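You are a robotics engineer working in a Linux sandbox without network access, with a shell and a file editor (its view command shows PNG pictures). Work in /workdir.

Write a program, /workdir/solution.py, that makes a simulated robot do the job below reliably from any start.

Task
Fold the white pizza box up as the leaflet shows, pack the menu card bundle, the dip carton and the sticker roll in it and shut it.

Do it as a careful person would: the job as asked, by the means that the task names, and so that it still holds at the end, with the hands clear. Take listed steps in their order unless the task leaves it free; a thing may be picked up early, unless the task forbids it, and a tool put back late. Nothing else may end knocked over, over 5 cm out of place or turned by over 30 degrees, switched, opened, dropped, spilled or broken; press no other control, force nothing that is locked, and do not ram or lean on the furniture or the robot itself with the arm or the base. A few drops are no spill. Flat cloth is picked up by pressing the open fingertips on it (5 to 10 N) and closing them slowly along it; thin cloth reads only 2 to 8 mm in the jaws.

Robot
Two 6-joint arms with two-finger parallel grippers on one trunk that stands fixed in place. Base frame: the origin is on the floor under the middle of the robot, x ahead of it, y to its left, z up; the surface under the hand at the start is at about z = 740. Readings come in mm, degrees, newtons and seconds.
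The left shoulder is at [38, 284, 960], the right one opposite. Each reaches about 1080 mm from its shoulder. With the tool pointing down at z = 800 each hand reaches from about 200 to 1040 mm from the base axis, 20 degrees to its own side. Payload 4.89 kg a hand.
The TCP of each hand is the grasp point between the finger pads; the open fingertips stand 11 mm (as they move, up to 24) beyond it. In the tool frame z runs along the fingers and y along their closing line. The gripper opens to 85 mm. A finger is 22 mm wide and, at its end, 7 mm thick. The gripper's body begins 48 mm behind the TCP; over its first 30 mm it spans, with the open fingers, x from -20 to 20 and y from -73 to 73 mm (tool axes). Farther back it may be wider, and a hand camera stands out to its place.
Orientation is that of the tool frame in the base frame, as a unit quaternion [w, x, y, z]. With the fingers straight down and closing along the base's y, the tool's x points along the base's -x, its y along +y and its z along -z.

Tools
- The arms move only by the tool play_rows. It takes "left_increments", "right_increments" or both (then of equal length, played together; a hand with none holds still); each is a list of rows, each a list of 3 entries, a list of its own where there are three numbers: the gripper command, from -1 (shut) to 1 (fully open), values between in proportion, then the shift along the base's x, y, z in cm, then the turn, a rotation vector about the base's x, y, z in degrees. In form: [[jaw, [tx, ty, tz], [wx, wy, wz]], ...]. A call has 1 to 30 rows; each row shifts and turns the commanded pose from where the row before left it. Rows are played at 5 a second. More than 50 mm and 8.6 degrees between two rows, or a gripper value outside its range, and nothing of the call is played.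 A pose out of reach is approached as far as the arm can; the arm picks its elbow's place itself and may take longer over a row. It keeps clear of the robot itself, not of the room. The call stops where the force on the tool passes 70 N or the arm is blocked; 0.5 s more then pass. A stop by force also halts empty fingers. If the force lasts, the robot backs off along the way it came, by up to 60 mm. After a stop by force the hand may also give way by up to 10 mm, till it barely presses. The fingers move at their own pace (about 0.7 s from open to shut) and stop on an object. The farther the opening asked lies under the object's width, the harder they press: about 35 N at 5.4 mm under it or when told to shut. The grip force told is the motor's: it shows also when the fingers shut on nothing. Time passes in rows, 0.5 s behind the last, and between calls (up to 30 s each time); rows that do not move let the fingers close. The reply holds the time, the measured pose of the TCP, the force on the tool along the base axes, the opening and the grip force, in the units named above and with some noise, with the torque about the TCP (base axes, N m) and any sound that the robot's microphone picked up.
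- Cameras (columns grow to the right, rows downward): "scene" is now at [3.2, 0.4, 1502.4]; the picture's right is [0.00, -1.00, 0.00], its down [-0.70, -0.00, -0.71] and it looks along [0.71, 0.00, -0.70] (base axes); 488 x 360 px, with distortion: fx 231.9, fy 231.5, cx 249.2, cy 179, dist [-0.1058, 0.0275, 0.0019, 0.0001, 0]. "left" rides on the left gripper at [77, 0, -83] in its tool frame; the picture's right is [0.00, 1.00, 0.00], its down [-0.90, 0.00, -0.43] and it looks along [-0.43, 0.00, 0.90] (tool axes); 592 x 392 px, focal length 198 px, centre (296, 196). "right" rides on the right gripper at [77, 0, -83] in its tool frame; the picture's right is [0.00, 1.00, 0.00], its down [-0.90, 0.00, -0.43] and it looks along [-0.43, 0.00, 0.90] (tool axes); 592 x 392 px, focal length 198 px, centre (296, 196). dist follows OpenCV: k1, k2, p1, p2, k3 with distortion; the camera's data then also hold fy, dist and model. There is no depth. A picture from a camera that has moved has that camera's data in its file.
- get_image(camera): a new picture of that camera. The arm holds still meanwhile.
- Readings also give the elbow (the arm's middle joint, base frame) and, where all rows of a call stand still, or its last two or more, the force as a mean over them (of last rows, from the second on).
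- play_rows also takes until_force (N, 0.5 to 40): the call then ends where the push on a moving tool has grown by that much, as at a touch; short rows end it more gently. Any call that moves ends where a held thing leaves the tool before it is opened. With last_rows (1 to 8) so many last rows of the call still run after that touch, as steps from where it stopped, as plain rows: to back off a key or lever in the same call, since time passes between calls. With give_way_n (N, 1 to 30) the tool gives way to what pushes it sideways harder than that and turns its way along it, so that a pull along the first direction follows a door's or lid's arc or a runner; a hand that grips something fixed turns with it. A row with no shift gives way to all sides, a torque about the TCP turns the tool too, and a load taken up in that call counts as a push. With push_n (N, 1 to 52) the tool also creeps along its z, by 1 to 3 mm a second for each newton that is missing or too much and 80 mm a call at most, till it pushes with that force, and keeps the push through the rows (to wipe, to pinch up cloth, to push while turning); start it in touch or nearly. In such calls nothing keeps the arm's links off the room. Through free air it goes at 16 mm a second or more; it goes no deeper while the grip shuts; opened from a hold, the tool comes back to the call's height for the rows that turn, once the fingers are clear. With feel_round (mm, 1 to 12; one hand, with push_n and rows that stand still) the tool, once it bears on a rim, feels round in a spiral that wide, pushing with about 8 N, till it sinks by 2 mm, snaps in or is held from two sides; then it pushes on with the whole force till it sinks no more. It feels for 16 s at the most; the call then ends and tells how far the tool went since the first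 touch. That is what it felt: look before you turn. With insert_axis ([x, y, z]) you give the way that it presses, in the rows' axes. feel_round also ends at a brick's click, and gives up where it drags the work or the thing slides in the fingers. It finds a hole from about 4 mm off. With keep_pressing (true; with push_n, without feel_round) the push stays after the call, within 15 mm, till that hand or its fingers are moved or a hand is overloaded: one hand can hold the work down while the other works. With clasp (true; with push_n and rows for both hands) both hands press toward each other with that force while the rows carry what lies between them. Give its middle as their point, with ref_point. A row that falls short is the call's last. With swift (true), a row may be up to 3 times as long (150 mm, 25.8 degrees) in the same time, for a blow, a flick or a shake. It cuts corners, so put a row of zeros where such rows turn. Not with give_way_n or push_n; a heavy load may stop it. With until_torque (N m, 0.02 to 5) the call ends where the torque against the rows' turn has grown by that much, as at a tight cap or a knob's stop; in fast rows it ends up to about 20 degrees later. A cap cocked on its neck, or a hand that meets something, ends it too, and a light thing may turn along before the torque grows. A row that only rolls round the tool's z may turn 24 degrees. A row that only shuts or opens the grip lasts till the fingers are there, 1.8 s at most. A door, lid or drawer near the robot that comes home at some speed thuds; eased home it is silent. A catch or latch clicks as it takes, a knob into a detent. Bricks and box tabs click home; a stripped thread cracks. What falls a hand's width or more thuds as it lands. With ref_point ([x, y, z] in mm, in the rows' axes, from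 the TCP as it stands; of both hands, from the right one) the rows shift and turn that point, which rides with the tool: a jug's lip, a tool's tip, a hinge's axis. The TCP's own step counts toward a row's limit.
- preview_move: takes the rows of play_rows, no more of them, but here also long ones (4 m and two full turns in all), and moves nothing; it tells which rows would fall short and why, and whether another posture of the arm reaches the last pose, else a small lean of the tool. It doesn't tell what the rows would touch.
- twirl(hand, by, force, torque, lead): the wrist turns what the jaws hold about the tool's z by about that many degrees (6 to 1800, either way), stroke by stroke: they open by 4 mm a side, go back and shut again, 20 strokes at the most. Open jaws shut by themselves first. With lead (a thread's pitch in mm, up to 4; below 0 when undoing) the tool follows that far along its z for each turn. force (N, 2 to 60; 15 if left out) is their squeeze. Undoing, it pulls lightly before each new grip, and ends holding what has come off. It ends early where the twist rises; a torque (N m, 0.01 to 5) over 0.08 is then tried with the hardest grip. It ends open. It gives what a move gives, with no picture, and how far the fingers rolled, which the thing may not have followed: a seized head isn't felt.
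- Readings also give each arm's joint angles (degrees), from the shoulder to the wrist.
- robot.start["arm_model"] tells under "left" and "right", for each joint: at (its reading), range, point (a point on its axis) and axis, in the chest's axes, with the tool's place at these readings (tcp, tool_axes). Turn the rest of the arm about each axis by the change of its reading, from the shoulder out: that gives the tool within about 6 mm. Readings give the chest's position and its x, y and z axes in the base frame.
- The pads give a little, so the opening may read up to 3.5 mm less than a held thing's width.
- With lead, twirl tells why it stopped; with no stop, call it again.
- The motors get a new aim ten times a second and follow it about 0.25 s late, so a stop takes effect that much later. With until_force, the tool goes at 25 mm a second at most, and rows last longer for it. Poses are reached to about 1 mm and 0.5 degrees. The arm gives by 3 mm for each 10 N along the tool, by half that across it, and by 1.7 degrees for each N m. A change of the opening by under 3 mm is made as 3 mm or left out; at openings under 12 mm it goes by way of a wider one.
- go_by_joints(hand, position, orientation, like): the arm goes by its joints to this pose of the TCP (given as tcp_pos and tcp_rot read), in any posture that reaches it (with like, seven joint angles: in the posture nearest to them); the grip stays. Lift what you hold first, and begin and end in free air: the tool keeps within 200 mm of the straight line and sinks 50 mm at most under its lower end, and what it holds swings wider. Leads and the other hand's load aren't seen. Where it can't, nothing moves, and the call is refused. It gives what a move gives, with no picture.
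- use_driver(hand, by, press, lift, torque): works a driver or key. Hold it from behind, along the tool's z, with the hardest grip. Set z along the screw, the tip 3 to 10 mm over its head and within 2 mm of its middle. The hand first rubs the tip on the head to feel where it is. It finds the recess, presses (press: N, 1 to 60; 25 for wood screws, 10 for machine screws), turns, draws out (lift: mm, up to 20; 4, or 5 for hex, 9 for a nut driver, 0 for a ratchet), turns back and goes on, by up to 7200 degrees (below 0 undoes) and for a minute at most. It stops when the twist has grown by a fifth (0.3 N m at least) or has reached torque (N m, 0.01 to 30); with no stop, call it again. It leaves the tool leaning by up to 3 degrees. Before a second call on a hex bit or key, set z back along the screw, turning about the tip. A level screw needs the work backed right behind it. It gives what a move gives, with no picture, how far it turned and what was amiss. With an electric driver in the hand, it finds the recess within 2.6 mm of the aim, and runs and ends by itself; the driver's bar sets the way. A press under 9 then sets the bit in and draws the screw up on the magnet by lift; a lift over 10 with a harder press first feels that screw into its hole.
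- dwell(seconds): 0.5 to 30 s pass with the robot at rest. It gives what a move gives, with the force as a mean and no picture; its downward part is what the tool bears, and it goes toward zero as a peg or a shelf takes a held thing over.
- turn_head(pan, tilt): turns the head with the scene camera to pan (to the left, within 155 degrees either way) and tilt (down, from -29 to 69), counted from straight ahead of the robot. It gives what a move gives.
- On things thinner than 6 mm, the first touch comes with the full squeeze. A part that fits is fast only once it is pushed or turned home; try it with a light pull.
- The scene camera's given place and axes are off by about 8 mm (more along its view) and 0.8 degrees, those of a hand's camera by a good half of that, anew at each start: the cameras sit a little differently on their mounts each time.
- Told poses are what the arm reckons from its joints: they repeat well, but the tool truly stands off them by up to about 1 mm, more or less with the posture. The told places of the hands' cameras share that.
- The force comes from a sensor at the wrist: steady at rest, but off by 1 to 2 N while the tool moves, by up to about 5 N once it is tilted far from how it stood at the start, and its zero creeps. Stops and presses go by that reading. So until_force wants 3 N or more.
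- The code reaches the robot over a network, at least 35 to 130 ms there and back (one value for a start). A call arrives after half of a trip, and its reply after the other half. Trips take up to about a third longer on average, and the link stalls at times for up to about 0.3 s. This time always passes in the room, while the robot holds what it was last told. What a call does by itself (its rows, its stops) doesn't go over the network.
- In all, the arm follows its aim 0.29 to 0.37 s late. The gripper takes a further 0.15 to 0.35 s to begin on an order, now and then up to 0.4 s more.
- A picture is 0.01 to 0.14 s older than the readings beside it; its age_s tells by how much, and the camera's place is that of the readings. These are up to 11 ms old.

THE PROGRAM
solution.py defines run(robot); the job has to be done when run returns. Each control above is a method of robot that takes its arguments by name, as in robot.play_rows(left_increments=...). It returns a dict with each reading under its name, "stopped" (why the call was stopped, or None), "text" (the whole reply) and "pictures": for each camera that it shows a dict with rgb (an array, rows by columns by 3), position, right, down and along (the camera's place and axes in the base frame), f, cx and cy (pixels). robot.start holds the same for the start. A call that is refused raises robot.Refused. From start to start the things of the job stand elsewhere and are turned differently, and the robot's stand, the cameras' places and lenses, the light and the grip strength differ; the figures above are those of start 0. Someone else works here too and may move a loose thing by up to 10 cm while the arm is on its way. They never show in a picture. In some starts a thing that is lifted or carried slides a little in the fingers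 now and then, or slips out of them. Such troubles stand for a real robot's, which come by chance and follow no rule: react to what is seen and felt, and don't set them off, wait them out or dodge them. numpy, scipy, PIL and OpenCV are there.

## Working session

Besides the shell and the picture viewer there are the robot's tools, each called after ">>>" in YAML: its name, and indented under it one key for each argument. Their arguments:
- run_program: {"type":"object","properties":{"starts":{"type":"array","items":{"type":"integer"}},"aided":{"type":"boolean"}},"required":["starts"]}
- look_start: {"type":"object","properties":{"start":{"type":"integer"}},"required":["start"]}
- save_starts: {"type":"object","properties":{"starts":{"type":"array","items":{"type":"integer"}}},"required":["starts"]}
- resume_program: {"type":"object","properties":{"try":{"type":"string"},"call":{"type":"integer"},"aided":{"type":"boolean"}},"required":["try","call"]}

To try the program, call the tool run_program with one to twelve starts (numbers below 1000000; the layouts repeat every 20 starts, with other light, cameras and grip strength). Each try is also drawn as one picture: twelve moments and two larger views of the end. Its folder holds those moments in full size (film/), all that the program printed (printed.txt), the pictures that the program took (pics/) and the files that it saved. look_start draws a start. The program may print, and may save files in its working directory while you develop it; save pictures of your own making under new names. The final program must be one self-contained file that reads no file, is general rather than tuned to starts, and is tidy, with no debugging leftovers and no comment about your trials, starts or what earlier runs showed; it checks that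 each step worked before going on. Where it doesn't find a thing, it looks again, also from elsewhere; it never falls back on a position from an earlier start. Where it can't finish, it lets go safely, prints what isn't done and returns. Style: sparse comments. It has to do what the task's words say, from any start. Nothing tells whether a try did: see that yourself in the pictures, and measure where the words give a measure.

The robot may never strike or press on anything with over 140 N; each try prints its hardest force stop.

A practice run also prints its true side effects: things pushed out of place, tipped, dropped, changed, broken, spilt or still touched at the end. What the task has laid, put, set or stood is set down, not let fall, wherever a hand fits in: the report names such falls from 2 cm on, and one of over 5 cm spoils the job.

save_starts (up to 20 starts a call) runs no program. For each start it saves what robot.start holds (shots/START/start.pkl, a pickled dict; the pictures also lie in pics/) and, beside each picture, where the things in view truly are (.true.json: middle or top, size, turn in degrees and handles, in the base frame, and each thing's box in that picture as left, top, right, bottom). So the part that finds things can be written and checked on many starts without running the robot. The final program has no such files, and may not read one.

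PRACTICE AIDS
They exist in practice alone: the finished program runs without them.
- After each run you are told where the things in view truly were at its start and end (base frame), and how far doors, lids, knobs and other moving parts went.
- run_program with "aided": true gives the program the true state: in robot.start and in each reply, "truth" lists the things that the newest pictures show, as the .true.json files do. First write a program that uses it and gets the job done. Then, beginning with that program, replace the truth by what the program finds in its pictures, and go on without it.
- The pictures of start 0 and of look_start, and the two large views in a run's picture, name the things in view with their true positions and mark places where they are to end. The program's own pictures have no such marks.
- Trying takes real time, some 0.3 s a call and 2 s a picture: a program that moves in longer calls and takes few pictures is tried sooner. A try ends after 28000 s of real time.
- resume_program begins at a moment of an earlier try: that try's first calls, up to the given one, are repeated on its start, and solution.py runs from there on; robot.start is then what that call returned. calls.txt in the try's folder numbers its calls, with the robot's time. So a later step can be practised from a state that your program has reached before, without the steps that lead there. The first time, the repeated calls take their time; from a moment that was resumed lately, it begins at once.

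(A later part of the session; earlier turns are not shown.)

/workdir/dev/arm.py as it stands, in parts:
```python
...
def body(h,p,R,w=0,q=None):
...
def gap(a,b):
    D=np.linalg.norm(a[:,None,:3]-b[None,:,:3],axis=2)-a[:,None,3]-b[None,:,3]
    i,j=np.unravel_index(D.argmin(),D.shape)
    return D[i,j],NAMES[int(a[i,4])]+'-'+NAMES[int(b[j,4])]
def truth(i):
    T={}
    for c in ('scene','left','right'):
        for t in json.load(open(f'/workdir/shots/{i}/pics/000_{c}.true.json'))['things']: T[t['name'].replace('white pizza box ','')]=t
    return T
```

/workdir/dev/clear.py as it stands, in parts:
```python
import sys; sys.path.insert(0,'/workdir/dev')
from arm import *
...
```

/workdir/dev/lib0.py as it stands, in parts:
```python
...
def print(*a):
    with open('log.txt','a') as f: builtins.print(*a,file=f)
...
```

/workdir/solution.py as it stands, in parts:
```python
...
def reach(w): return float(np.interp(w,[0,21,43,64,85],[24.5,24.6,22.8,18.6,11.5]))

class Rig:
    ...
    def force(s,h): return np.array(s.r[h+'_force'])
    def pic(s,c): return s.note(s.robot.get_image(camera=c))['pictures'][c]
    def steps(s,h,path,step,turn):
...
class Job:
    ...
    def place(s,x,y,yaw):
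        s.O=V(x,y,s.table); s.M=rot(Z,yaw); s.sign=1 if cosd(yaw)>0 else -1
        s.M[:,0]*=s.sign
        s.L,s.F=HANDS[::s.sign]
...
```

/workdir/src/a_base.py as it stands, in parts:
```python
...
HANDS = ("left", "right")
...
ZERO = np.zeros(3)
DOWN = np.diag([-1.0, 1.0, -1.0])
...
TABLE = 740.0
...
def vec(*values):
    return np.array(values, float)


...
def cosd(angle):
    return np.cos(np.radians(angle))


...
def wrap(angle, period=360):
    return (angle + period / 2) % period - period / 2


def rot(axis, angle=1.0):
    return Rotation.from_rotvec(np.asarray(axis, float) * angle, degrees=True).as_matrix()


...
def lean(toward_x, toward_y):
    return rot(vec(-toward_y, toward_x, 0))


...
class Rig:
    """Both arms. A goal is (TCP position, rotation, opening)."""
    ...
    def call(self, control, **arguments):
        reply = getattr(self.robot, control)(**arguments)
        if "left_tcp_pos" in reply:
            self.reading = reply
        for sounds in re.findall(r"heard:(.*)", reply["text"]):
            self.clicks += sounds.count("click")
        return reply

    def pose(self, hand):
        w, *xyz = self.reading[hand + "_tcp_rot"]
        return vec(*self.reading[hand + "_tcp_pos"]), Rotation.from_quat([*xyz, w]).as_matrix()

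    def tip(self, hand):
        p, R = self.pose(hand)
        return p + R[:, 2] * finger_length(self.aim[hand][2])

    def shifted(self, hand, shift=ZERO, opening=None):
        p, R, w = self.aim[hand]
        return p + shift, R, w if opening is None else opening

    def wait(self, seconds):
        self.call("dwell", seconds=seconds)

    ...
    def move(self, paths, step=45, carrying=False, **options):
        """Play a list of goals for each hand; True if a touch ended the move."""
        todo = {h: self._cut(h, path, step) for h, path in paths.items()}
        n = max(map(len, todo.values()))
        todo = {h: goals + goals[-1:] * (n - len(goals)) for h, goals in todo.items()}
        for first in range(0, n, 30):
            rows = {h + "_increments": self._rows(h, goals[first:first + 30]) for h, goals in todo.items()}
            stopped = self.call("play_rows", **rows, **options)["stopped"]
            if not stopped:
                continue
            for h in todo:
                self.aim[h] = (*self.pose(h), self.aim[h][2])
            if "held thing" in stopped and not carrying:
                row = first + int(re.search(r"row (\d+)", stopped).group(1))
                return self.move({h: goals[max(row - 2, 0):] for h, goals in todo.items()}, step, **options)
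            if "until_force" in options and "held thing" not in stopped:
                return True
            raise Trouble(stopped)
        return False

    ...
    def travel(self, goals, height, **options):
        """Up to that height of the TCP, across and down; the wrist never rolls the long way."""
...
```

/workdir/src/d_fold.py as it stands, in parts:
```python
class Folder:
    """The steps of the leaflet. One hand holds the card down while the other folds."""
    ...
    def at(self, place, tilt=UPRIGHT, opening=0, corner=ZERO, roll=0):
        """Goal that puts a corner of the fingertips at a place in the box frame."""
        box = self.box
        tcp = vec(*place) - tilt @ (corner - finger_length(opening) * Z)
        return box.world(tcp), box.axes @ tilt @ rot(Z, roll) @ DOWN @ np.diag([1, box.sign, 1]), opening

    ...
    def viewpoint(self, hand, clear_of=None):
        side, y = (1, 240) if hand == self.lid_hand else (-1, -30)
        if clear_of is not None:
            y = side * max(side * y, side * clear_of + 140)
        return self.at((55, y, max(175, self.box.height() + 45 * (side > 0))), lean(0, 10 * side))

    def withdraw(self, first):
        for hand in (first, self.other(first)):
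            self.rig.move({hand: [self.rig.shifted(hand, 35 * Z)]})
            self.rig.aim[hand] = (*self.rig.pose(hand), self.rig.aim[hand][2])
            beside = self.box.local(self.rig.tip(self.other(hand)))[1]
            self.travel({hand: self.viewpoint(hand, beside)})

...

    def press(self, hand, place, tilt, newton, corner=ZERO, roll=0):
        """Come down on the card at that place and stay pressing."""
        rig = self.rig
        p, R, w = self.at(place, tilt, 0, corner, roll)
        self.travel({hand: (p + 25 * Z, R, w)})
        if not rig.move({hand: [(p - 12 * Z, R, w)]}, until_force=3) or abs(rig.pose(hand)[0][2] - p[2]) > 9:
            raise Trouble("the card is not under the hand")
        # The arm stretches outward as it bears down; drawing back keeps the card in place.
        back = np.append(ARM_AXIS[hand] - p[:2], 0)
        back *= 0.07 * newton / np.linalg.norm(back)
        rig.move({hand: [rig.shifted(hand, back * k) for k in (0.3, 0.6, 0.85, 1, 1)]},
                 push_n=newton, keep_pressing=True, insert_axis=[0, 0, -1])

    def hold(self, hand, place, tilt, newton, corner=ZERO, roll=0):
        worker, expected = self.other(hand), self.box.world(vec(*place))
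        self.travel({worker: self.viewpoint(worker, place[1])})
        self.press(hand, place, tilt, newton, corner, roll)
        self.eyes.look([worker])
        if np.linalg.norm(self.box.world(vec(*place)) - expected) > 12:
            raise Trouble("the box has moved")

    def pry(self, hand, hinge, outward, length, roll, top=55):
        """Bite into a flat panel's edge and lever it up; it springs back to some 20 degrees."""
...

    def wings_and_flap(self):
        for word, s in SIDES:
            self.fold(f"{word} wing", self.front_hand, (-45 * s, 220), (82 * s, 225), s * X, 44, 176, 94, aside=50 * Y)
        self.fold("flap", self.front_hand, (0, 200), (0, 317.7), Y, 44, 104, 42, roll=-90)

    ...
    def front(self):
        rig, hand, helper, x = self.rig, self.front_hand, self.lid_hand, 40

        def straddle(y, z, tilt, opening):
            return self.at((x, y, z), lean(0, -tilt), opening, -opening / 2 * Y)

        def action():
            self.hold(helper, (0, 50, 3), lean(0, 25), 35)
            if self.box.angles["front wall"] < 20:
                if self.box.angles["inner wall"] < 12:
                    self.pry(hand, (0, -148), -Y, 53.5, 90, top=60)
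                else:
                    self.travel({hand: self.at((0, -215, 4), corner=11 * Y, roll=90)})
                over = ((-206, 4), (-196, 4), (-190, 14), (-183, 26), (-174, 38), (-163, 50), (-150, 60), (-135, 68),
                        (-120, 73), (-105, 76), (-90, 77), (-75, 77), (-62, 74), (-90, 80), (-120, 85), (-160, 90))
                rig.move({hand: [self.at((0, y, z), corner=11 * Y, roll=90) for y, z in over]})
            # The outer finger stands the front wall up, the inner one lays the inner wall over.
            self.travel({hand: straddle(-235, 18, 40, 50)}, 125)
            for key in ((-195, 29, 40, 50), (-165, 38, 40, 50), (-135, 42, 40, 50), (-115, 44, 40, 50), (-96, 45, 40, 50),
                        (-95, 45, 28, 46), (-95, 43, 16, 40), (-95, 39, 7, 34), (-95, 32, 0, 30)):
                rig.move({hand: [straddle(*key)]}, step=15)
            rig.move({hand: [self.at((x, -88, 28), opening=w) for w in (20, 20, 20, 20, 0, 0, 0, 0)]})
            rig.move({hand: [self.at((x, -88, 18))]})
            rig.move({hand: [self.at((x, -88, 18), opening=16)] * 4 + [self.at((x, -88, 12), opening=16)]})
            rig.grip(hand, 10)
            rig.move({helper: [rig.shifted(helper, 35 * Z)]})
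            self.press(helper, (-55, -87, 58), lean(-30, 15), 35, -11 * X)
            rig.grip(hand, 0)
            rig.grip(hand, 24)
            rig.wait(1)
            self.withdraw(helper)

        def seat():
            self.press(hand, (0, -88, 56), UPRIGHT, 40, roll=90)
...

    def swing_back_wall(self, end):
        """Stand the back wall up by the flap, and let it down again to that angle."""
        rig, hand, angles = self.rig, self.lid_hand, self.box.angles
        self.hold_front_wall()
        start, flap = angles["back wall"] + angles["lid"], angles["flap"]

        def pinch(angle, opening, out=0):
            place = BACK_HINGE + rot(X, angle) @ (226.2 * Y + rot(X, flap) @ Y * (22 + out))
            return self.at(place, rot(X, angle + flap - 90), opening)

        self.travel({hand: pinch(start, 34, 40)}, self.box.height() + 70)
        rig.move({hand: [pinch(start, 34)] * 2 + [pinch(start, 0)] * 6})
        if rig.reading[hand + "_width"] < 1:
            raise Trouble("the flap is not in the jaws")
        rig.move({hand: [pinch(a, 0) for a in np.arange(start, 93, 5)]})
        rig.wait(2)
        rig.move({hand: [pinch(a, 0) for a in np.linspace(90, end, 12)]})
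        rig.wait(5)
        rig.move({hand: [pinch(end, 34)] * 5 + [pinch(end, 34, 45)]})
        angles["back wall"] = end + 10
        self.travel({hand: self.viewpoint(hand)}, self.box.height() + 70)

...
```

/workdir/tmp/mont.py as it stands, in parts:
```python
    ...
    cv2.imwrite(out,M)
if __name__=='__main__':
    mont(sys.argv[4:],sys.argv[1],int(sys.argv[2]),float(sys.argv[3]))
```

```bash
cd /workdir; cat > src/b_model.py <<'EOF'
CARD = 3.0
SIDES = (("near", -1), ("far", 1))
BACK_HINGE = vec(0, 91.5, 1.5)
CHAIN = ("front wall", "wall top", "inner wall")
LID = ("back wall", "lid", "flap")


def make_panels():
    """Each panel's parent and flat outline; an outline begins and ends at the panel's hinge."""
    def across(*half):
        return list(half) + [(-x, y) for x, y in half[::-1]]

    panels = {
        "floor": (None, across((86.5, -91.5), (86.5, 91.5))),
        "front wall": ("floor", across((86.5, -91.5), (86.5, -144.5))),
        "wall top": ("front wall", across((83, -144.5), (83, -151.5))),
        "inner wall": ("wall top", across((83, -151.5), (83, -202))),
        "back wall": ("floor", across((86.5, 91.5), (86.5, 144.5))),
        "lid": ("back wall", across((82, 144.5), (82, 317.7))),
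        "flap": ("lid", across((77, 317.7), (66, 361.5))),
    }
    for word, s in SIDES:
        def mirror(*points, end=1):
            return [(s * x, end * y) for x, y in points]

        panels[f"{word} side"] = ("floor", mirror((86.5, -88.2), (140, -88.2), (140, 88.2), (86.5, 88.2)))
        for which, end in (("front", -1), ("back", 1)):
            panels[f"{word} {which} ear"] = (f"{word} side", mirror(
                (89.5, 88.2), (89.5, 147), (126, 147), (138, 135), (138, 88.2), end=end))
        panels[f"{word} wing"] = ("lid", mirror(
            (82, 149), (100, 155), (116, 172), (126, 198), (126, 294), (82, 310)))
    return {name: (parent, np.array([(x, y, CARD / 2) for x, y in outline])) for name, (parent, outline) in panels.items()}


PANELS = make_panels()


class Box:
    """Where the box lies and how far each crease is folded."""

    def __init__(self, x, y, yaw, table=TABLE):
        self.angles = dict.fromkeys(PANELS, 0.0)
        self.sign = 1 if cosd(yaw) > 0 else -1
        self.put(x, y, yaw, table)

    def put(self, x, y, yaw, table=None):
        self.origin = vec(x, y, self.origin[2] if table is None else table)
        self.yaw = yaw
        self.axes = rot(Z, yaw) @ np.diag([self.sign, 1, 1])

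    def pose(self):
        return vec(*self.origin[:2], self.yaw)

    def world(self, points):
        return self.origin + points @ self.axes.T

    def local(self, points):
        return (points - self.origin) @ self.axes

    def frames(self, changes=None):
        """Rotation and shift that take each flat panel to its folded place."""
        angles, frames = {**self.angles, **(changes or {})}, {"floor": (UPRIGHT, ZERO)}
        for name, (parent, outline) in PANELS.items():
            if parent:
                along = (outline[-1] - outline[0]) / np.linalg.norm(outline[-1] - outline[0])
                along *= np.sign(np.cross(along, outline[1] - outline[0])[2])
                R, (R0, t0) = rot(along, angles[name]), frames[parent]
                frames[name] = (R0 @ R, t0 + R0 @ (outline[0] - R @ outline[0]))
        return frames

    def height(self):
        return max((PANELS[name][1] @ R.T + t)[:, 2].max() for name, (R, t) in self.frames().items())


EOF
cat > dev/shim.py <<'EOF'
import pickle, builtins
np.set_printoptions(precision=1,suppress=True,linewidth=200)
def log(*a):
    with open('log.txt','a') as f: builtins.print(*a,file=f)
TRUE={}; SEEN=[]
def note(r):
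    if r.get('truth'):
        SEEN[:]=[t['name'].replace('white pizza box ','') for t in r['truth']]
        for n,t in zip(SEEN,r['truth']): TRUE[n]=t
_call=Rig.call
def call(s,control,**k):
    r=_call(s,control,**k); note(r)
    if control!='get_image':
        extra=[l for l in r['text'].split('\n') if l and not l.startswith(('left_','right_','t:','chest','head','left joints','right joints','stopped','pictures'))]
        if extra: log('  >>',r.get('t'),[e[:150] for e in extra])
        if r.get('stopped') and ('until_force' not in k or 'held' in r['stopped']): log('STOP',r['t'],r['stopped'][:110])
    return r
Rig.call=call
def true_pose():
    T=TRUE; c=vec(*T['white pizza box']['centre'][:2]); a=np.radians(T['white pizza box']['yaw'])
    M={'left side':(-86.5,0),'right side':(86.5,0),'front wall':(0,-91.5),'back wall':(0,91.5)}
    if 'back wall' in SEEN and abs(T['back wall']['now'])<1: M.update({'lid':(0,144.5)})
    P=[(M[n],T[n]['pivot'][:2]) for n in M if n in SEEN]+[((0,0),c)]
    m,p=np.array([q[0] for q in P],float),np.array([q[1] for q in P],float)
    dm,dp=m-m.mean(0),p-p.mean(0)
    if len(P)>2: a=np.arctan2((dm[:,0]*dp[:,1]-dm[:,1]*dp[:,0]).sum(),(dm*dp).sum())
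    R=np.array([[np.cos(a),-np.sin(a)],[np.sin(a),np.cos(a)]])
    return vec(*(p.mean(0)-R@m.mean(0)),np.degrees(a))
def true_angles(sign,only=None):
    out={}
    for n,t in TRUE.items():
        if 'now' in t and (only is None or n in only):
            a,b=('near','far')[::sign]
            out[n.replace('left',a).replace('right',b).replace('lid wing','wing').replace('lid flap','flap')]=t['now']
    return out
def brief(A): return ' '.join((''.join(w[0] for w in n.split()) if ' ' in n else n)+'=%.0f'%a for n,a in A.items())
def show(rig,tag,names=(),hands=HANDS,sign=1):
    A=true_angles(sign)
    log(tag,'t',rig.reading['t'],*[f"| {h[0]} e{rig.pose(h)[0]-rig.aim[h][0]} F{vec(*rig.reading[h+'_force'])} w{rig.reading[h+'_width']}" for h in hands],'|',brief({n:A[n] for n in names if n in A}))
SHOTS=[]
def record(rig,hand,tag):
    r=rig.call('get_image',camera=hand); p=dict(r['pictures'][hand])
    p['png']=cv2.imencode('.png',p.pop('rgb'))[1]
    SHOTS.append(dict(tag=tag,hand=hand,pic=p,poses={h:(*rig.pose(h),rig.reading[h+'_width']) for h in HANDS},truth=pickle.loads(pickle.dumps(TRUE)),seen=list(SEEN),t=r['t'],pose=true_pose()))
    with open('shots.pkl','ab') as f: pickle.dump(SHOTS[-1],f)
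EOF
cat > dev/aided1.py <<'EOF'
class Eyes:
    def __init__(s,rig):
        s.rig=rig; note(rig.robot.start)
        if 'white pizza box' not in SEEN: rig.call('get_image',camera='scene')
        s.box=Box(*true_pose()); s.box.angles.update(true_angles(s.box.sign))
    def look(s,hands,names=(),tag=''):
        for h in hands: record(s.rig,h,tag or ','.join(names))
        s.box.put(*true_pose()); s.box.angles.update(true_angles(s.box.sign))
        A={n:s.box.angles[n] for n in names}
        if names or tag: log('look',tag,s.rig.reading['t'],s.box.pose(),brief(A))
        return A
    def front_stands(s):
        A=s.look(HANDS,CHAIN); return A['front wall']>85
    def lid_is_shut(s):
        A=s.look(HANDS,LID); return A['back wall']+A['lid']>174
def survey(rig,eyes):
    def down(x,y,z,roll=0,tilt=UPRIGHT): return vec(x,y,z),tilt@rot(Z,roll)@DOWN,0
    rig.travel({'left':down(600,300,1100),'right':down(600,-300,1100)},1100)
    eyes.look(HANDS,tag='survey')
    c=eyes.box.world(vec(0,80,0))
    for z,roll,t in ((1040,0,0),(960,75,0),(960,-75,0),(900,0,20)):
        rig.travel({h:down(min(c[0],740),c[1]+170*s,z,roll*s,lean(-t,10*s)) for h,s in zip(HANDS,(1,-1))},z)
        eyes.look(HANDS,tag='calib')
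def drag(rig,eyes,F,goal):
    box=eyes.box
    for it in range(5):
        now=box.pose(); d=goal-now; d[2]=wrap(d[2])
        log('drag',now,d)
        if np.hypot(*d[:2])<25 and abs(d[2])<4: return
        spots={F.front_hand:(vec(0,-70,3),-15),F.lid_hand:(vec(0,260,3),15)}
        def grips(k,up=0):
            box.put(*(now+k*d)); g={h:F.at(p+up*Z,lean(0,t)) for h,(p,t) in spots.items()}; box.put(*now); return g
        F.travel(grips(0,12))
        rig.move({h:[g] for h,g in grips(0,-8).items()},until_force=3)
        rig.move({h:[rig.shifted(h)]*4 for h in HANDS},push_n=10,insert_axis=[0,0,-1]); show(rig,'pressed')
        dz={h:rig.pose(h)[0][2]-grips(0)[h][0][2] for h in HANDS}
        for h in HANDS: rig.aim[h]=(*rig.pose(h),0)
        ks=np.linspace(0,1.1,int(max(np.hypot(*d[:2])/12,abs(d[2])/2.5))+3)[1:]
        rig.move({h:[grips(k,dz[h])[h] for k in ks] for h in HANDS},push_n=10,insert_axis=[0,0,-1]); show(rig,'dragged')
        for h in HANDS: rig.aim[h]=(*rig.pose(h),0)
        rig.move({h:[rig.shifted(h,35*Z)] for h in HANDS})
        box.put(*(now+d)); F.travel({h:F.viewpoint(h) for h in HANDS}); eyes.look(HANDS,tag='drag')
def run(robot):
    rig=Rig(robot); eyes=Eyes(rig); F=Folder(rig,eyes); box=eyes.box
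    survey(rig,eyes)
    x,y,yaw=box.pose()
    drag(rig,eyes,F,vec(min(x-10,720),np.clip(y,-70*box.sign-60,-70*box.sign+60),0 if box.sign>0 else 180))
    F.travel({h:F.viewpoint(h) for h in HANDS}); eyes.look(HANDS,tag='flat')
    try:
        for f in (F.sides,F.ears,F.front,F.wings_and_flap,F.back_wall,F.shut): f()
    except Unfinished as e: log('UNFINISHED',e)
EOF
cat src/a_base.py src/b_model.py src/d_fold.py dev/shim.py dev/aided1.py > solution.py
cat > dev/dry.py <<'EOF'
"""Dry run of solution.py's motions with a fake robot; reports arm clearance and reach."""
import sys; sys.path.insert(0,'/workdir/dev')
from arm import *
G={}; exec(''.join(open('/workdir/src/'+f).read() for f in ('a_base.py','b_model.py','d_fold.py')),G); globals().update(G)
class Fake:
    def __init__(s):
        s.P={'left':[vec(600,300,1100),DOWN,0],'right':[vec(600,-300,1100),DOWN,0]}; s.trace=[]; s.tag=''; s.start=s.reply()
    def reply(s,stop=None):
        r={'text':'heard: click, click','stopped':stop}
        for h,(p,R,w) in s.P.items():
            q=Rot.from_matrix(R).as_quat(); r[h+'_tcp_pos']=p; r[h+'_tcp_rot']=[q[3],*q[:3]]; r[h+'_width']=max(w,3)
        return r
    def dwell(s,seconds): return s.reply()
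    def play_rows(s,until_force=None,**k):
        rows={h:k[h+'_increments'] for h in HANDS if h+'_increments' in k}
        for i in range(len(next(iter(rows.values())))):
            for h in rows:
                j,t,w=rows[h][i]; assert np.linalg.norm(t)<5 and np.linalg.norm(w)<8.6; P=s.P[h]; s.P[h]=[P[0]+10*vec(*t),rot(w)@P[1],(j+1)*42.5]
            s.trace.append((s.tag,dict(s.P)))
        if until_force:
            for h in rows: s.P[h][0]=s.P[h][0]+6*Z
        return s.reply('touch' if until_force else None)
class E:
    def __init__(s,box): s.box=box
    def look(s,hands,names=()):
        if len(hands)==2 or names:
            for n in names: s.box.angles[n]={'flap':55,'back wall':12 if len(hands)==2 else 42,'lid':0}.get(n,100 if 'wing' in n else 88)
        return {n:s.box.angles[n] for n in names}
    def front_stands(s): s.box.angles.update(dict.fromkeys(CHAIN,90)); return True
    def lid_is_shut(s): return True
def dry(x,y,yaw,every=2):
    f=Fake(); rig=Rig(f); F=Folder(rig,E(Box(x,y,yaw))); F.travel({h:F.viewpoint(h) for h in HANDS})
    for n in ('sides','ears','front','wings_and_flap','back_wall','shut'): f.tag=n; getattr(F,n)()
    q={h:None for h in HANDS}; last={}; B={}; worst={}
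    for i,(tag,P) in enumerate(f.trace[::every]):
        for h in HANDS:
            if h not in last or last[h] is not P[h]: B[h]=body(h,*P[h],q[h]); q[h]=B[h][1]; last[h]=P[h]
        g=gap(B['left'][0],B['right'][0])
        for h in HANDS:
            if B[h][2]>1: g=(-900-B[h][2],'reach '+h)
            elif abs(q[h][5])>173: g=(-800,'roll '+h)
        if tag not in worst or g[0]<worst[tag][0]: worst[tag]=(g[0],g[1],{h[0]:F.box.local(P[h][0]).round().astype(int).tolist() for h in HANDS})
    return worst
if __name__=='__main__':
    for t,w in dry(*map(float,sys.argv[1:4])).items(): print(t,'%.0f'%w[0],*w[1:])
EOF
time python dev/dry.py 660 -70 0; python dev/dry.py 660 70 180
```

```text
 161 finger-finger {'l': [55, 244, 199], 'r': [55, -34, 199]}
sides 30 cam-finger {'l': [43, 37, 19], 'r': [-63, -35, 47]}
ears 24 grip-finger {'l': [-2, 222, 21], 'r': [68, 131, 42]}
front -19 finger-cam {'l': [-59, -78, 145], 'r': [40, -88, 37]}
wings_and_flap 28 grip-cam {'l': [-63, 275, 35], 'r': [43, 208, 19]}
back_wall -906 reach left {'l': [0, 53, 254], 'r': [-2, -101, 71]}
shut -923 reach left {'l': [0, 45, 253], 'r': [-2, -101, 71]}
 161 finger-finger {'l': [55, -34, 199], 'r': [55, 244, 199]}
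sides 30 finger-cam {'l': [-63, -35, 47], 'r': [43, 37, 19]}
ears 24 finger-grip {'l': [68, 131, 42], 'r': [-2, 222, 21]}
front -19 cam-finger {'l': [40, -88, 37], 'r': [-59, -78, 145]}
wings_and_flap 28 cam-grip {'l': [43, 208, 19], 'r': [-63, 275, 35]}
back_wall -911 reach right {'l': [-2, -101, 71], 'r': [0, 53, 254]}
shut -923 reach right {'l': [-2, -101, 71], 'r': [0, 45, 253]}
real	0m2.601s
user	0m2.146s
sys	0m0.207s
```

```bash
cd /workdir; cat > tmp/opt.py <<'EOF'
import sys; sys.path.insert(0,'/workdir/dev')
from dry import *
import itertools
F=Folder(Rig(Fake()),E(Box(700,-70,0))); out=[]
for fx,fl,lx,ll,ly,roll in itertools.product((-45,45),(0,),(50,60),(0,10,20,30,40),(5,15),(0,-45,-90)):
    s=-np.sign(fx); a=body('right',*F.at((fx,-88,12),lean(-s*fl,0),24)); g=[]
    for up in (0,25):
        b=body('left',*F.at((s*lx,-87,55+up),lean(s*ll,ly),roll=roll)); g.append(gap(b[0],a[0]) if b[2]<1 else (-999,''))
    out.append((round(min(g)[0]),min(g)[1],fx,fl,lx,ll,ly,roll))
for o in sorted(out)[::-1][:14]: print(o)
EOF
python tmp/opt.py
```

```text
(22, 'finger-cam', 45, 0, 60, 40, 15, 0)
(21, 'finger-cam', 45, 0, 60, 40, 5, 0)
(19, 'finger-cam', 45, 0, 60, 40, 15, -45)
(16, 'finger-cam', 45, 0, 60, 40, 5, -45)
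(15, 'finger-cam', 45, 0, 60, 30, 15, 0)
(14, 'grip-cam', -45, 0, 60, 10, 15, -45)
(14, 'finger-cam', 45, 0, 60, 30, 5, 0)
(13, 'finger-cam', 45, 0, 50, 40, 15, 0)
(12, 'finger-cam', 45, 0, 60, 30, 15, -45)
(12, 'finger-cam', 45, 0, 50, 40, 5, 0)
(11, 'finger-cam', 45, 0, 50, 40, 15, -45)
(8, 'finger-cam', 45, 0, 60, 30, 5, -45)
(7, 'finger-cam', 45, 0, 60, 20, 15, 0)
(7, 'finger-cam', 45, 0, 50, 40, 5, -45)
```

```bash
cd /workdir; python - <<'EOF'
s=open('src/d_fold.py').read()
s=s.replace("def press(self, hand, place, tilt, newton, corner=ZERO, roll=0):","def press(self, hand, place, tilt, newton, corner=ZERO, roll=0, height=145):")
s=s.replace("self.travel({hand: (p + 25 * Z, R, w)})","self.travel({hand: (p + 20 * Z, R, w)}, height)")
s=s.replace("self.lid_hand, 40\n","self.lid_hand, 45\n")
s=s.replace("[self.at((x, -88, 12), opening=16)])","[self.at((x, -88, 12), lean(12, 0), 16)])")
s=s.replace("""            self.press(helper, (-55, -87, 58), lean(-30, 15), 35, -11 * X)
""","""            self.travel({helper: self.at((-70, 0, 80), lean(-35, 12), corner=-11 * X)}, 90)
            self.press(helper, (-60, -87, 57), lean(-35, 12), 35, -11 * X, height=90)
""")
s=s.replace("""            rig.wait(1)
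            self.withdraw(helper)
""","""            rig.wait(1)
            rig.move({helper: [rig.shifted(helper, 30 * Z), self.at((-70, 20, 85), lean(-35, 12), corner=-11 * X)]})
            self.withdraw(helper)
""")
s=s.replace("""            place = BACK_HINGE + rot(X, angle) @ (226.2 * Y + rot(X, flap) @ Y * (22 + out))
            return self.at(place, rot(X, angle + flap - 90), opening)
""","""            slope = min(angle + flap, 125)
            place = BACK_HINGE + 226.2 * rot(X, angle) @ Y + (22 + out) * rot(X, slope) @ Y
            return self.at(place, rot(X, slope - 90), opening)
""")
open('src/d_fold.py','w').write(s)
EOF
python dev/dry.py 660 -70 0; python dev/dry.py 720 -70 0;cat src/a_base.py src/b_model.py src/d_fold.py dev/shim.py dev/aided1.py > solution.py
cat > dev/last <<'EOF'
#!/bin/bash
# dev/last [n]: logs of the newest n runs
for d in $(ls -d /workdir/runs/* | tail -${1:-1}); do echo "== $d"; cut -c1-240 $d/log.txt | sed -e 's/  */ /g'; grep -A12 Traceback $d/printed.txt | tail -6; done
EOF
```

```text
 161 finger-finger {'l': [55, 244, 199], 'r': [55, -34, 199]}
sides 30 cam-finger {'l': [43, 37, 19], 'r': [-63, -35, 47]}
ears 24 grip-finger {'l': [-2, 222, 21], 'r': [68, 131, 42]}
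front 9 finger-cam {'l': [-65, -82, 103], 'r': [45, -88, 37]}
wings_and_flap 27 cam-grip {'l': [62, 275, 30], 'r': [-47, 208, 19]}
back_wall 130 finger-finger {'l': [0, 65, 266], 'r': [-2, -101, 71]}
shut 70 finger-finger {'l': [0, 59, 76], 'r': [0, -87, 114]}
 161 finger-finger {'l': [55, 244, 199], 'r': [55, -34, 199]}
sides 30 cam-finger {'l': [43, 37, 19], 'r': [-63, -35, 47]}
ears 24 grip-finger {'l': [-2, 222, 21], 'r': [68, 131, 42]}
front 9 finger-cam {'l': [-65, -82, 103], 'r': [45, -88, 37]}
wings_and_flap 27 cam-grip {'l': [62, 275, 30], 'r': [-47, 208, 19]}
back_wall 130 finger-finger {'l': [0, 65, 266], 'r': [-2, -101, 71]}
shut 70 finger-finger {'l': [0, 59, 76], 'r': [0, -87, 114]}
```

>>> run_program:
  starts: [8,9]
  aided: true

```text
start 8: the program crashed; ended at 3 s after 2 calls; force stops 0; side effects: none; picture: runs/039_start8/film.png
truly, at the start (base frame, mm): white pizza box middle [773.0, -269.0, 741.0], turned 33.0 degrees; menu card bundle middle [690.0, 278.0, 749.0], turned 90.0 degrees; white pizza box inside top [772.0, -268.0, 743.0], turned 33.0 degrees; dip carton middle [726.0, -578.0, 752.0], turned 171.0 degrees; sticker roll middle [587.0, -523.0, 751.0], turned -121.0 degrees; white pizza box lid flap middle [586.0, 14.0, 741.0], turned to 0.0 degrees (shut 90.0, open 0.0); white pizza box right lid wing middle [729.0, -17.0, 741.0], turned to 0.0 degrees (shut 90.0, open 0.0); white pizza box lid middle [646.0, -76.0, 741.0], turned to 0.0 degrees (shut 90.0, open 0.0); white pizza box left lid wing middle [558.0, -130.0, 741.0], turned to 0.0 degrees (shut 90.0, open 0.0); white pizza box right back ear middle [802.0, -109.0, 741.0], turned to 0.0 degrees (shut 90.0, open 0.0); white pizza box back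 wall middle [708.0, -171.0, 741.0], turned to -0.0 degrees (shut 90.0, open 0.0); white pizza box left back ear middle [614.0, -233.0, 741.0], turned to 0.0 degrees (shut 90.0, open 0.0); white pizza box right side middle [867.0, -207.0, 741.0], turned to -0.0 degrees (shut 90.0, open 0.0); white pizza box left side middle [678.0, -332.0, 741.0], turned to 0.0 degrees (shut 90.0, open 0.0); white pizza box left front ear middle [743.0, -430.0, 741.0], turned to -0.0 degrees (shut 90.0, open 0.0)
truly, at the end (base frame, mm): white pizza box middle [773.0, -269.0, 741.0], turned 33.0 degrees; menu card bundle middle [690.0, 278.0, 749.0], turned 90.0 degrees; white pizza box inside top [772.0, -268.0, 743.0], turned 33.0 degrees; dip carton middle [726.0, -578.0, 752.0], turned 171.0 degrees; sticker roll middle [587.0, -523.0, 751.0], turned -121.0 degrees; white pizza box left back ear middle [614.0, -233.0, 741.0], turned to 0.0 degrees (shut 90.0, open 0.0); white pizza box left side middle [678.0, -332.0, 741.0], turned to 0.0 degrees (shut 90.0, open 0.0); white pizza box back wall middle [708.0, -171.0, 741.0], turned to -0.0 degrees (shut 90.0, open 0.0); white pizza box left lid wing middle [558.0, -130.0, 741.0], turned to 0.0 degrees (shut 90.0, open 0.0); white pizza box left front ear middle [743.0, -430.0, 741.0], turned to -0.0 degrees (shut 90.0, open 0.0); white pizza box lid middle [646.0, -76.0, 741.0], turned to 0.0 degrees (shut 90.0, open 0.0); white pizza box front wall middle [838.0, -368.0, 741.0], turned to -0.0 degrees (shut 90.0, open 0.0); white pizza box wall top middle [855.0, -393.0, 741.0], turned to -0.0 degrees (shut 90.0, open 0.0)
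truly, parts that move: white pizza box lid flap turns from 90 (shut) to 0 (open) degrees: 0 at the start, 0 to 0 on the way, 0 at the end; white pizza box right lid wing turns from 90 (shut) to 0 (open) degrees: 0 at the start, 0 to 0 on the way, 0 at the end; white pizza box lid turns from 90 (shut) to 0 (open) degrees: 0 at the start, 0 to 0 on the way, 0 at the end; white pizza box left lid wing turns from 90 (shut) to 0 (open) degrees: 0 at the start, 0 to 0 on the way, 0 at the end; white pizza box right back ear turns from 90 (shut) to 0 (open) degrees: 0 at the start, 0 to 0 on the way, 0 at the end; white pizza box back wall turns from 90 (shut) to 0 (open) degrees: -0 at the start, -0 to -0 on the way, -0 at the end; white pizza box left back ear turns from 90 (shut) to 0 (open) degrees: 0 at the start, 0 to 0 on the way, 0 at the end; white pizza box right side turns from 90 (shut) to 0 (open) degrees: -0 at the start, -0 to -0 on the way, -0 at the end
Traceback (most recent call last):
  File "solution.py", line 596, in run
    survey(rig,eyes)
    ~~~~~~^^^^^^^^^^
  File "solution.py", line 570, in survey
    eyes.look(HANDS,tag='survey')
    ~~~~~~~~~^^^^^^^^^^^^^^^^^^^^
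  File "solution.py", line 558, in look
    for h in hands: record(s.rig,h,tag or ','.join(names))
                    ~~~~~~^^^^^^^^^^^^^^^^^^^^^^^^^^^^^^^^
  File "solution.py", line 550, in record
    SHOTS.append(dict(tag=tag,hand=hand,pic=p,poses={h:(*rig.pose(h),rig.reading[h+'_width']) for h in HANDS},truth=pickle.loads(pickle.dumps(TRUE)),seen=list(SEEN),t=r['t'],pose=true_pose()))
                                                                                                                                                                       ~^^^^^
KeyError: 't'

start 9: the program crashed; ended at 2 s after 2 calls; force stops 0; side effects: none; picture: runs/039_start9/film.png
truly, at the start (base frame, mm): white pizza box middle [697.0, 189.0, 741.0], turned -179.0 degrees; menu card bundle middle [703.0, 498.0, 749.0], turned 13.0 degrees; white pizza box inside top [697.0, 187.0, 743.0], turned -179.0 degrees; dip carton middle [840.0, -356.0, 752.0], turned 120.0 degrees; sticker roll middle [635.0, -256.0, 751.0], turned 156.0 degrees; white pizza box right front ear middle [581.0, 304.0, 741.0], turned to -0.0 degrees (shut 90.0, open 0.0); white pizza box front wall middle [694.0, 307.0, 741.0], turned to -0.0 degrees (shut 90.0, open 0.0); white pizza box right side middle [583.0, 187.0, 741.0], turned to 0.0 degrees (shut 90.0, open 0.0); white pizza box wall top middle [694.0, 337.0, 741.0], turned to -0.0 degrees (shut 90.0, open 0.0); white pizza box inner wall middle [693.0, 367.0, 741.0], turned to -0.0 degrees (shut 90.0, open 0.0); white pizza box left front ear middle [807.0, 309.0, 741.0], turned to -0.0 degrees (shut 90.0, open 0.0); white pizza box lid flap middle [704.0, -150.0, 741.0], turned to 0.0 degrees (shut 90.0,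 open 0.0); white pizza box left side middle [810.0, 191.0, 741.0], turned to 0.0 degrees (shut 90.0, open 0.0); white pizza box right back ear middle [586.0, 69.0, 741.0], turned to 0.0 degrees (shut 90.0, open 0.0); white pizza box back wall middle [699.0, 71.0, 741.0], turned to -0.0 degrees (shut 90.0, open 0.0); white pizza box right lid wing middle [599.0, -48.0, 741.0], turned to 0.0 degrees (shut 90.0, open 0.0)
truly, at the end (base frame, mm): white pizza box middle [697.0, 189.0, 741.0], turned -179.0 degrees; menu card bundle middle [703.0, 498.0, 749.0], turned 13.0 degrees; white pizza box inside top [697.0, 187.0, 743.0], turned -179.0 degrees; dip carton middle [840.0, -356.0, 752.0], turned 120.0 degrees; sticker roll middle [635.0, -256.0, 751.0], turned 156.0 degrees; white pizza box right front ear middle [581.0, 304.0, 741.0], turned to -0.0 degrees (shut 90.0, open 0.0); white pizza box front wall middle [694.0, 307.0, 741.0], turned to -0.0 degrees (shut 90.0, open 0.0); white pizza box wall top middle [694.0, 337.0, 741.0], turned to -0.0 degrees (shut 90.0, open 0.0); white pizza box right side middle [583.0, 187.0, 741.0], turned to 0.0 degrees (shut 90.0, open 0.0); white pizza box inner wall middle [693.0, 367.0, 741.0], turned to -0.0 degrees (shut 90.0, open 0.0); white pizza box lid flap middle [704.0, -150.0, 741.0], turned to 0.0 degrees (shut 90.0, open 0.0); white pizza box left front ear middle [807.0, 309.0, 741.0], turned to -0.0 degrees (shut 90.0, open 0.0); white pizza box right back ear middle [586.0, 69.0, 741.0], turned to 0.0 degrees (shut 90.0, open 0.0); white pizza box left side middle [810.0, 191.0, 741.0], turned to 0.0 degrees (shut 90.0, open 0.0); white pizza box back wall middle [699.0, 71.0, 741.0], turned to -0.0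 degrees (shut 90.0, open 0.0); white pizza box right lid wing middle [599.0, -48.0, 741.0], turned to 0.0 degrees (shut 90.0, open 0.0)
truly, parts that move: white pizza box right front ear turns from 90 (shut) to 0 (open) degrees: -0 at the start, -0 to -0 on the way, -0 at the end; white pizza box front wall turns from 90 (shut) to 0 (open) degrees: -0 at the start, -0 to -0 on the way, -0 at the end; white pizza box right side turns from 90 (shut) to 0 (open) degrees: 0 at the start, 0 to 0 on the way, 0 at the end; white pizza box wall top turns from 90 (shut) to 0 (open) degrees: -0 at the start, -0 to -0 on the way, -0 at the end; white pizza box inner wall turns from 90 (shut) to 0 (open) degrees: -0 at the start, -0 to -0 on the way, -0 at the end; white pizza box left front ear turns from 90 (shut) to 0 (open) degrees: -0 at the start, -0 to -0 on the way, -0 at the end; white pizza box lid flap turns from 90 (shut) to 0 (open) degrees: 0 at the start, 0 to 0 on the way, 0 at the end; white pizza box left side turns from 90 (shut) to 0 (open) degrees: 0 at the start, 0 to 0 on the way, 0 at the end
Traceback (most recent call last):
  File "solution.py", line 596, in run
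    survey(rig,eyes)
    ~~~~~~^^^^^^^^^^
  File "solution.py", line 570, in survey
    eyes.look(HANDS,tag='survey')
    ~~~~~~~~~^^^^^^^^^^^^^^^^^^^^
  File "solution.py", line 558, in look
    for h in hands: record(s.rig,h,tag or ','.join(names))
                    ~~~~~~^^^^^^^^^^^^^^^^^^^^^^^^^^^^^^^^
  File "solution.py", line 550, in record
    SHOTS.append(dict(tag=tag,hand=hand,pic=p,poses={h:(*rig.pose(h),rig.reading[h+'_width']) for h in HANDS},truth=pickle.loads(pickle.dumps(TRUE)),seen=list(SEEN),t=r['t'],pose=true_pose()))
                                                                                                                                                                       ~^^^^^
KeyError: 't'
```

```bash
cd /workdir; dev/last 2 | grep -v 'look calib'
```

```text
== /workdir/runs/039_start8
    ~~~~~~^^^^^^^^^^
  File "solution.py", line 570, in survey
    eyes.look(HANDS,tag='survey')
    ~~~~~~~~~^^^^^^^^^^^^^^^^^^^^
  File "solution.py", line 558, in look
    for h in hands: record(s.rig,h,tag or ','.join(names))
== /workdir/runs/039_start9
    ~~~~~~^^^^^^^^^^
  File "solution.py", line 570, in survey
    eyes.look(HANDS,tag='survey')
    ~~~~~~~~~^^^^^^^^^^^^^^^^^^^^
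  File "solution.py", line 558, in look
    for h in hands: record(s.rig,h,tag or ','.join(names))cut: /workdir/runs/039_start8/log.txt: No such file or directory
cut: /workdir/runs/039_start9/log.txt: No such file or directory
```

```bash
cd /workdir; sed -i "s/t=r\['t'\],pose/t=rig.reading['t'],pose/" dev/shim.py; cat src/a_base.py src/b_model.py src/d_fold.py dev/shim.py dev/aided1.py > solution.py
```

```text
(no output)
```

>>> run_program:
  starts: [8]
  aided: true

```text
start 8: the program ran to its end; ended at 183 s after 106 calls; force stops 0; side effects: none; picture: runs/040_start8/film.png
truly, at the start (base frame, mm): white pizza box middle [773.0, -269.0, 741.0], turned 33.0 degrees; menu card bundle middle [690.0, 278.0, 749.0], turned 90.0 degrees; white pizza box inside top [772.0, -268.0, 743.0], turned 33.0 degrees; dip carton middle [726.0, -578.0, 752.0], turned 171.0 degrees; sticker roll middle [587.0, -523.0, 751.0], turned -121.0 degrees; white pizza box lid flap middle [586.0, 14.0, 741.0], turned to 0.0 degrees (shut 90.0, open 0.0); white pizza box right lid wing middle [729.0, -17.0, 741.0], turned to 0.0 degrees (shut 90.0, open 0.0); white pizza box lid middle [646.0, -76.0, 741.0], turned to 0.0 degrees (shut 90.0, open 0.0); white pizza box left lid wing middle [558.0, -130.0, 741.0], turned to 0.0 degrees (shut 90.0, open 0.0); white pizza box right back ear middle [802.0, -109.0, 741.0], turned to 0.0 degrees (shut 90.0, open 0.0); white pizza box back wall middle [708.0, -171.0, 741.0], turned to -0.0 degrees (shut 90.0, open 0.0); white pizza box left back ear middle [614.0, -233.0, 741.0], turned to 0.0 degrees (shut 90.0, open 0.0); white pizza box right side middle [867.0, -207.0, 741.0], turned to -0.0 degrees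 (shut 90.0, open 0.0); white pizza box left side middle [678.0, -332.0, 741.0], turned to 0.0 degrees (shut 90.0, open 0.0); white pizza box left front ear middle [743.0, -430.0, 741.0], turned to -0.0 degrees (shut 90.0, open 0.0)
truly, at the end (base frame, mm): white pizza box middle [732.0, -131.0, 742.0], turned 3.0 degrees; menu card bundle middle [690.0, 278.0, 749.0], turned 90.0 degrees; white pizza box inside top [732.0, -129.0, 743.0], turned 3.0 degrees; white pizza box right lid wing middle [822.0, 109.0, 742.0], turned to 0.0 degrees (shut 90.0, open 0.0); white pizza box lid middle [720.0, 100.0, 741.0], turned to 0.0 degrees (shut 90.0, open 0.0); white pizza box right side middle [845.0, -125.0, 742.0], turned to 0.0 degrees (shut 90.0, open 0.0); white pizza box front wall middle [739.0, -249.0, 742.0], turned to 0.1 degrees (shut 90.0, open 0.0); white pizza box right front ear middle [851.0, -242.0, 742.0], turned to 0.0 degrees (shut 90.0, open 0.0); white pizza box lid flap middle [714.0, 209.0, 742.0], turned to 0.0 degrees (shut 90.0, open 0.0); white pizza box wall top middle [740.0, -279.0, 742.0], turned to -0.0 degrees (shut 90.0, open 0.0); white pizza box back wall middle [726.0, -13.0, 741.0], turned to -0.0 degrees (shut 90.0, open 0.0); white pizza box right back ear middle [839.0, -7.0, 742.0], turned to 0.1 degrees (shut 90.0, open 0.0); white pizza box inner wall middle [742.0, -308.0, 742.0], turned to -0.0 degrees (shut 90.0, open 0.0); white pizza box left lid wing middle [617.0, 98.0, 742.0], turned to 0.0 degrees (shut 90.0, open 0.0); white pizza box left side middle [619.0, -137.0, 742.0], turned to 1.0 degrees (shut 90.0, open 0.0); white pizza box left front ear middle [626.0, -254.0, 742.0], turned to 0.0 degrees (shut 90.0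, open 0.0)
truly, parts that move: white pizza box lid flap turns from 90 (shut) to 0 (open) degrees: 0 at the start, 0 to 0 on the way, 0 at the end; white pizza box right lid wing turns from 90 (shut) to 0 (open) degrees: 0 at the start, 0 to 0.1 on the way, 0 at the end; white pizza box lid turns from 90 (shut) to 0 (open) degrees: 0 at the start, 0 to 0 on the way, 0 at the end; white pizza box left lid wing turns from 90 (shut) to 0 (open) degrees: 0 at the start, 0 to 0 on the way, 0 at the end; white pizza box right back ear turns from 90 (shut) to 0 (open) degrees: 0 at the start, 0 to 0.1 on the way, 0.1 at the end; white pizza box back wall turns from 90 (shut) to 0 (open) degrees: -0 at the start, -0 to -0 on the way, -0 at the end; white pizza box left back ear turns from 90 (shut) to 0 (open) degrees: 0 at the start, 0 to 0 on the way, 0 at the end; white pizza box right side turns from 90 (shut) to 0 (open) degrees: -0 at the start, -0 to -0 on the way, 0 at the end
```

```bash
cd /workdir; dev/last | grep -v 'look calib'
```

```text
== /workdir/runs/040_start8
look survey 2.7 [ 772.8 -269.3 33.5] 
drag [ 772.8 -269.3 33.5] [-52.8 139.3 -33.5]
pressed t 22.6 | l e[ 0. 0.1 -1.2] F[-1.9 1.6 10. ] w0.0 | r e[ 0. 0.1 -0.9] F[-2.5 0.2 10.7] w0.0 | 
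dragged t 26.3 | l e[-0.4 -1.1 0.1] F[-2.3 -2.6 10.4] w0.0 | r e[ 1.1 -2.1 0.3] F[ 3.1 -3.4 10. ] w0.0 | 
look drag 28.9 [ 724.6 -134.1 2.1] 
drag [ 724.6 -134.1 2.1] [-4.6 4.1 -2.1]
look flat 30.2 [ 724.6 -134.1 2.2] 
look 68.1 [ 726.9 -133.4 2.4] ns=0
look 106.4 [ 728.9 -132.3 2.7] ns=0
look 143.8 [ 730.6 -131.5 2.9] ns=1
look 182.5 [ 732.2 -130.6 3. ] ns=1
UNFINISHED the near side is not folded
```

```bash
cd /workdir; python - <<'EOF'
import pickle,cv2,numpy as np
def load(d):
    S=[]
    with open(d+'/shots.pkl','rb') as f:
        try:
            while 1: S.append(pickle.load(f))
        except EOFError: pass
    return S
S=load('runs/040_start8'); print([(i,s['tag'],s['hand'][0]) for i,s in enumerate(S)])
ims=[cv2.imdecode(S[i]['pic']['png'],1)[...,::-1] for i in (0,1,4,13,14,15)]
cv2.imwrite('tmp/m.png',cv2.resize(np.vstack([np.hstack(ims[:3]),np.hstack(ims[3:])]),None,fx=.8,fy=.8,interpolation=cv2.INTER_AREA))
EOF
sed -n 28,52p runs/040_start8/calls.txt | tr '\n' ';'
```

```text
[(0, 'survey', 'l'), (1, 'survey', 'r'), (2, 'calib', 'l'), (3, 'calib', 'r'), (4, 'calib', 'l'), (5, 'calib', 'r'), (6, 'calib', 'l'), (7, 'calib', 'r'), (8, 'calib', 'l'), (9, 'calib', 'r'), (10, 'drag', 'l'), (11, 'drag', 'r'), (12, 'flat', 'l'), (13, 'flat', 'r'), (14, '', 'r'), (15, 'near side', 'l'), (16, 'near side', 'r'), (17, '', 'r'), (18, 'near side', 'l'), (19, 'near side', 'r'), (20, '', 'r'), (21, 'near side', 'l'), (22, 'near side', 'r'), (23, '', 'r'), (24, 'near side', 'l'), (25, 'near side', 'r')]
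28 34.9 s play_rows;29 36.5 s play_rows;30 38.2 s play_rows;31 38.2 s get_image;32 41.6 s play_rows;33 42.9 s play_rows;34 44.2 s play_rows;35 46.1 s play_rows;36 47.2 s play_rows;37 51.1 s play_rows;38 57.6 s dwell;39 59.3 s play_rows;40 60.2 s play_rows;41 62.5 s play_rows;42 63.4 s play_rows;43 65.9 s play_rows;44 68.1 s play_rows;45 68.2 s get_image;46 68.3 s get_image;47 70.5 s play_rows;48 72.8 s play_rows;49 74.6 s play_rows;50 76.3 s play_rows;51 76.3 s get_image;52 79.8 s play_rows;
```

View /workdir/tmp/m.png

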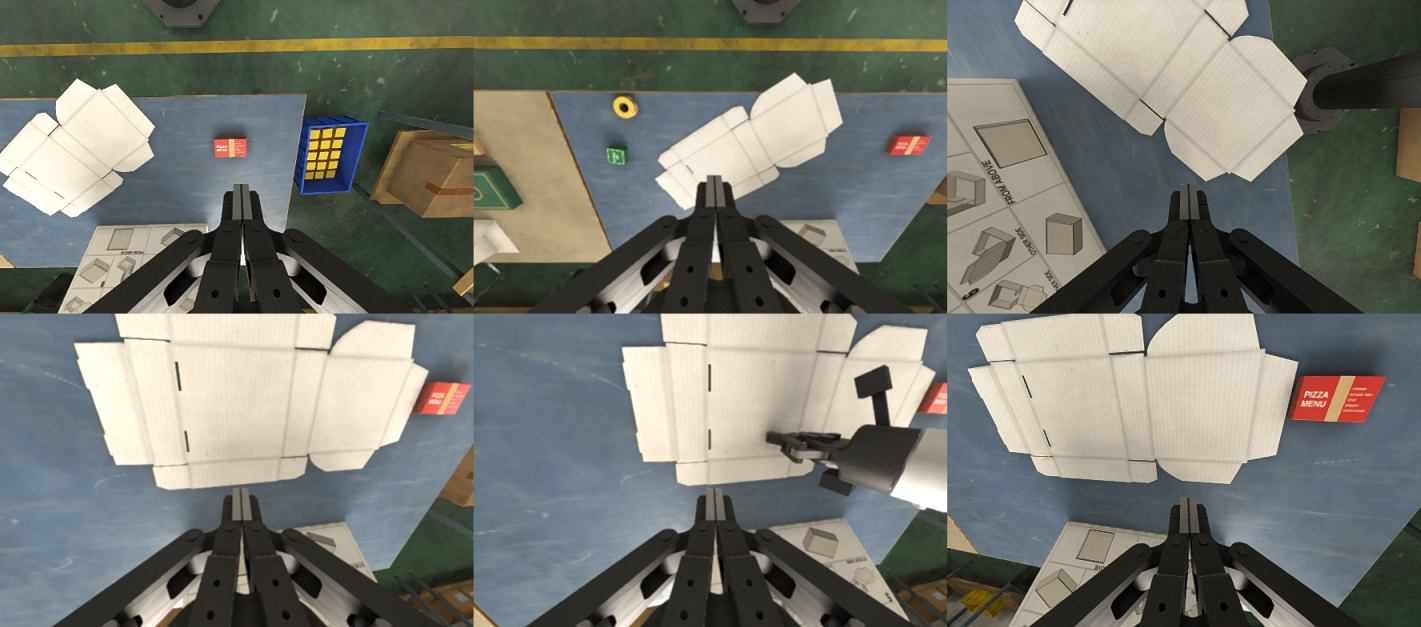

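```bash
cd /workdir; cat > dev/load.py <<'EOF'
import pickle,cv2,numpy as np
def load(d):
    S=[]
    with open(d+'/shots.pkl','rb') as f:
        try:
            while 1: S.append(pickle.load(f))
        except EOFError: pass
    for s in S: s['pic']['rgb']=cv2.imdecode(s['pic']['png'],1)
    return S
EOF
cat >> dev/shim.py <<'EOF'
def trace(names,sign=1):
    _move=Rig.move
    def move(s,paths,*a,**k):
        r=_move(s,paths,*a,**k)
        show(s,'mv %s z%s'%(r,[round(s.tip(h)[2]-740,1) for h in paths]),names,list(paths),sign); return r
    Rig.move=move
EOF
cat > dev/t1.py <<'EOF'
def run(robot):
    rig=Rig(robot); rig.call('get_image',camera='right'); eyes=Eyes(rig); F=Folder(rig,eyes); box=eyes.box
    trace(['near side'])
    F.hold(F.lid_hand,(45,25,3),lean(0,25),40)
    F.pry(F.front_hand,(-86.5,20),-X,53.5,0)
    F.withdraw(F.front_hand)
EOF
cat src/a_base.py src/b_model.py src/d_fold.py dev/shim.py dev/aided1.py dev/t1.py > solution.py; sed -n 22,28p runs/040_start8/calls.txt; grep -E 'bite|pried|let|dz|card' runs/020_start16/log.txt | head -6 | cut -c1-150
```

```text
22 29.0 s get_image
23 29.1 s get_image
24 30.2 s play_rows
25 30.3 s get_image
26 30.3 s get_image
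27 32.6 s play_rows
28 34.9 s play_rows
card z 744.0874265276005
dz -0.4729980201802846
bite t 14.3 | r e[-6.9 -0.   1.1] F[-17.7  -2.3   7.2] w0.0 | box 658 2 741 2.0 0
pried t 16.2 | r e[-3.7 -0.   0.5] F[-9.7  0.1  3.4] w0.0 | box 659 2 741 2.0 0 ls=48
let t 17.4 | r e[ 0.1 -0.3  0.3] F[0.6 0.5 0. ] w0.0 | box 659 2 741 2.0 0 ls=20
card z 743.8278756692135
```

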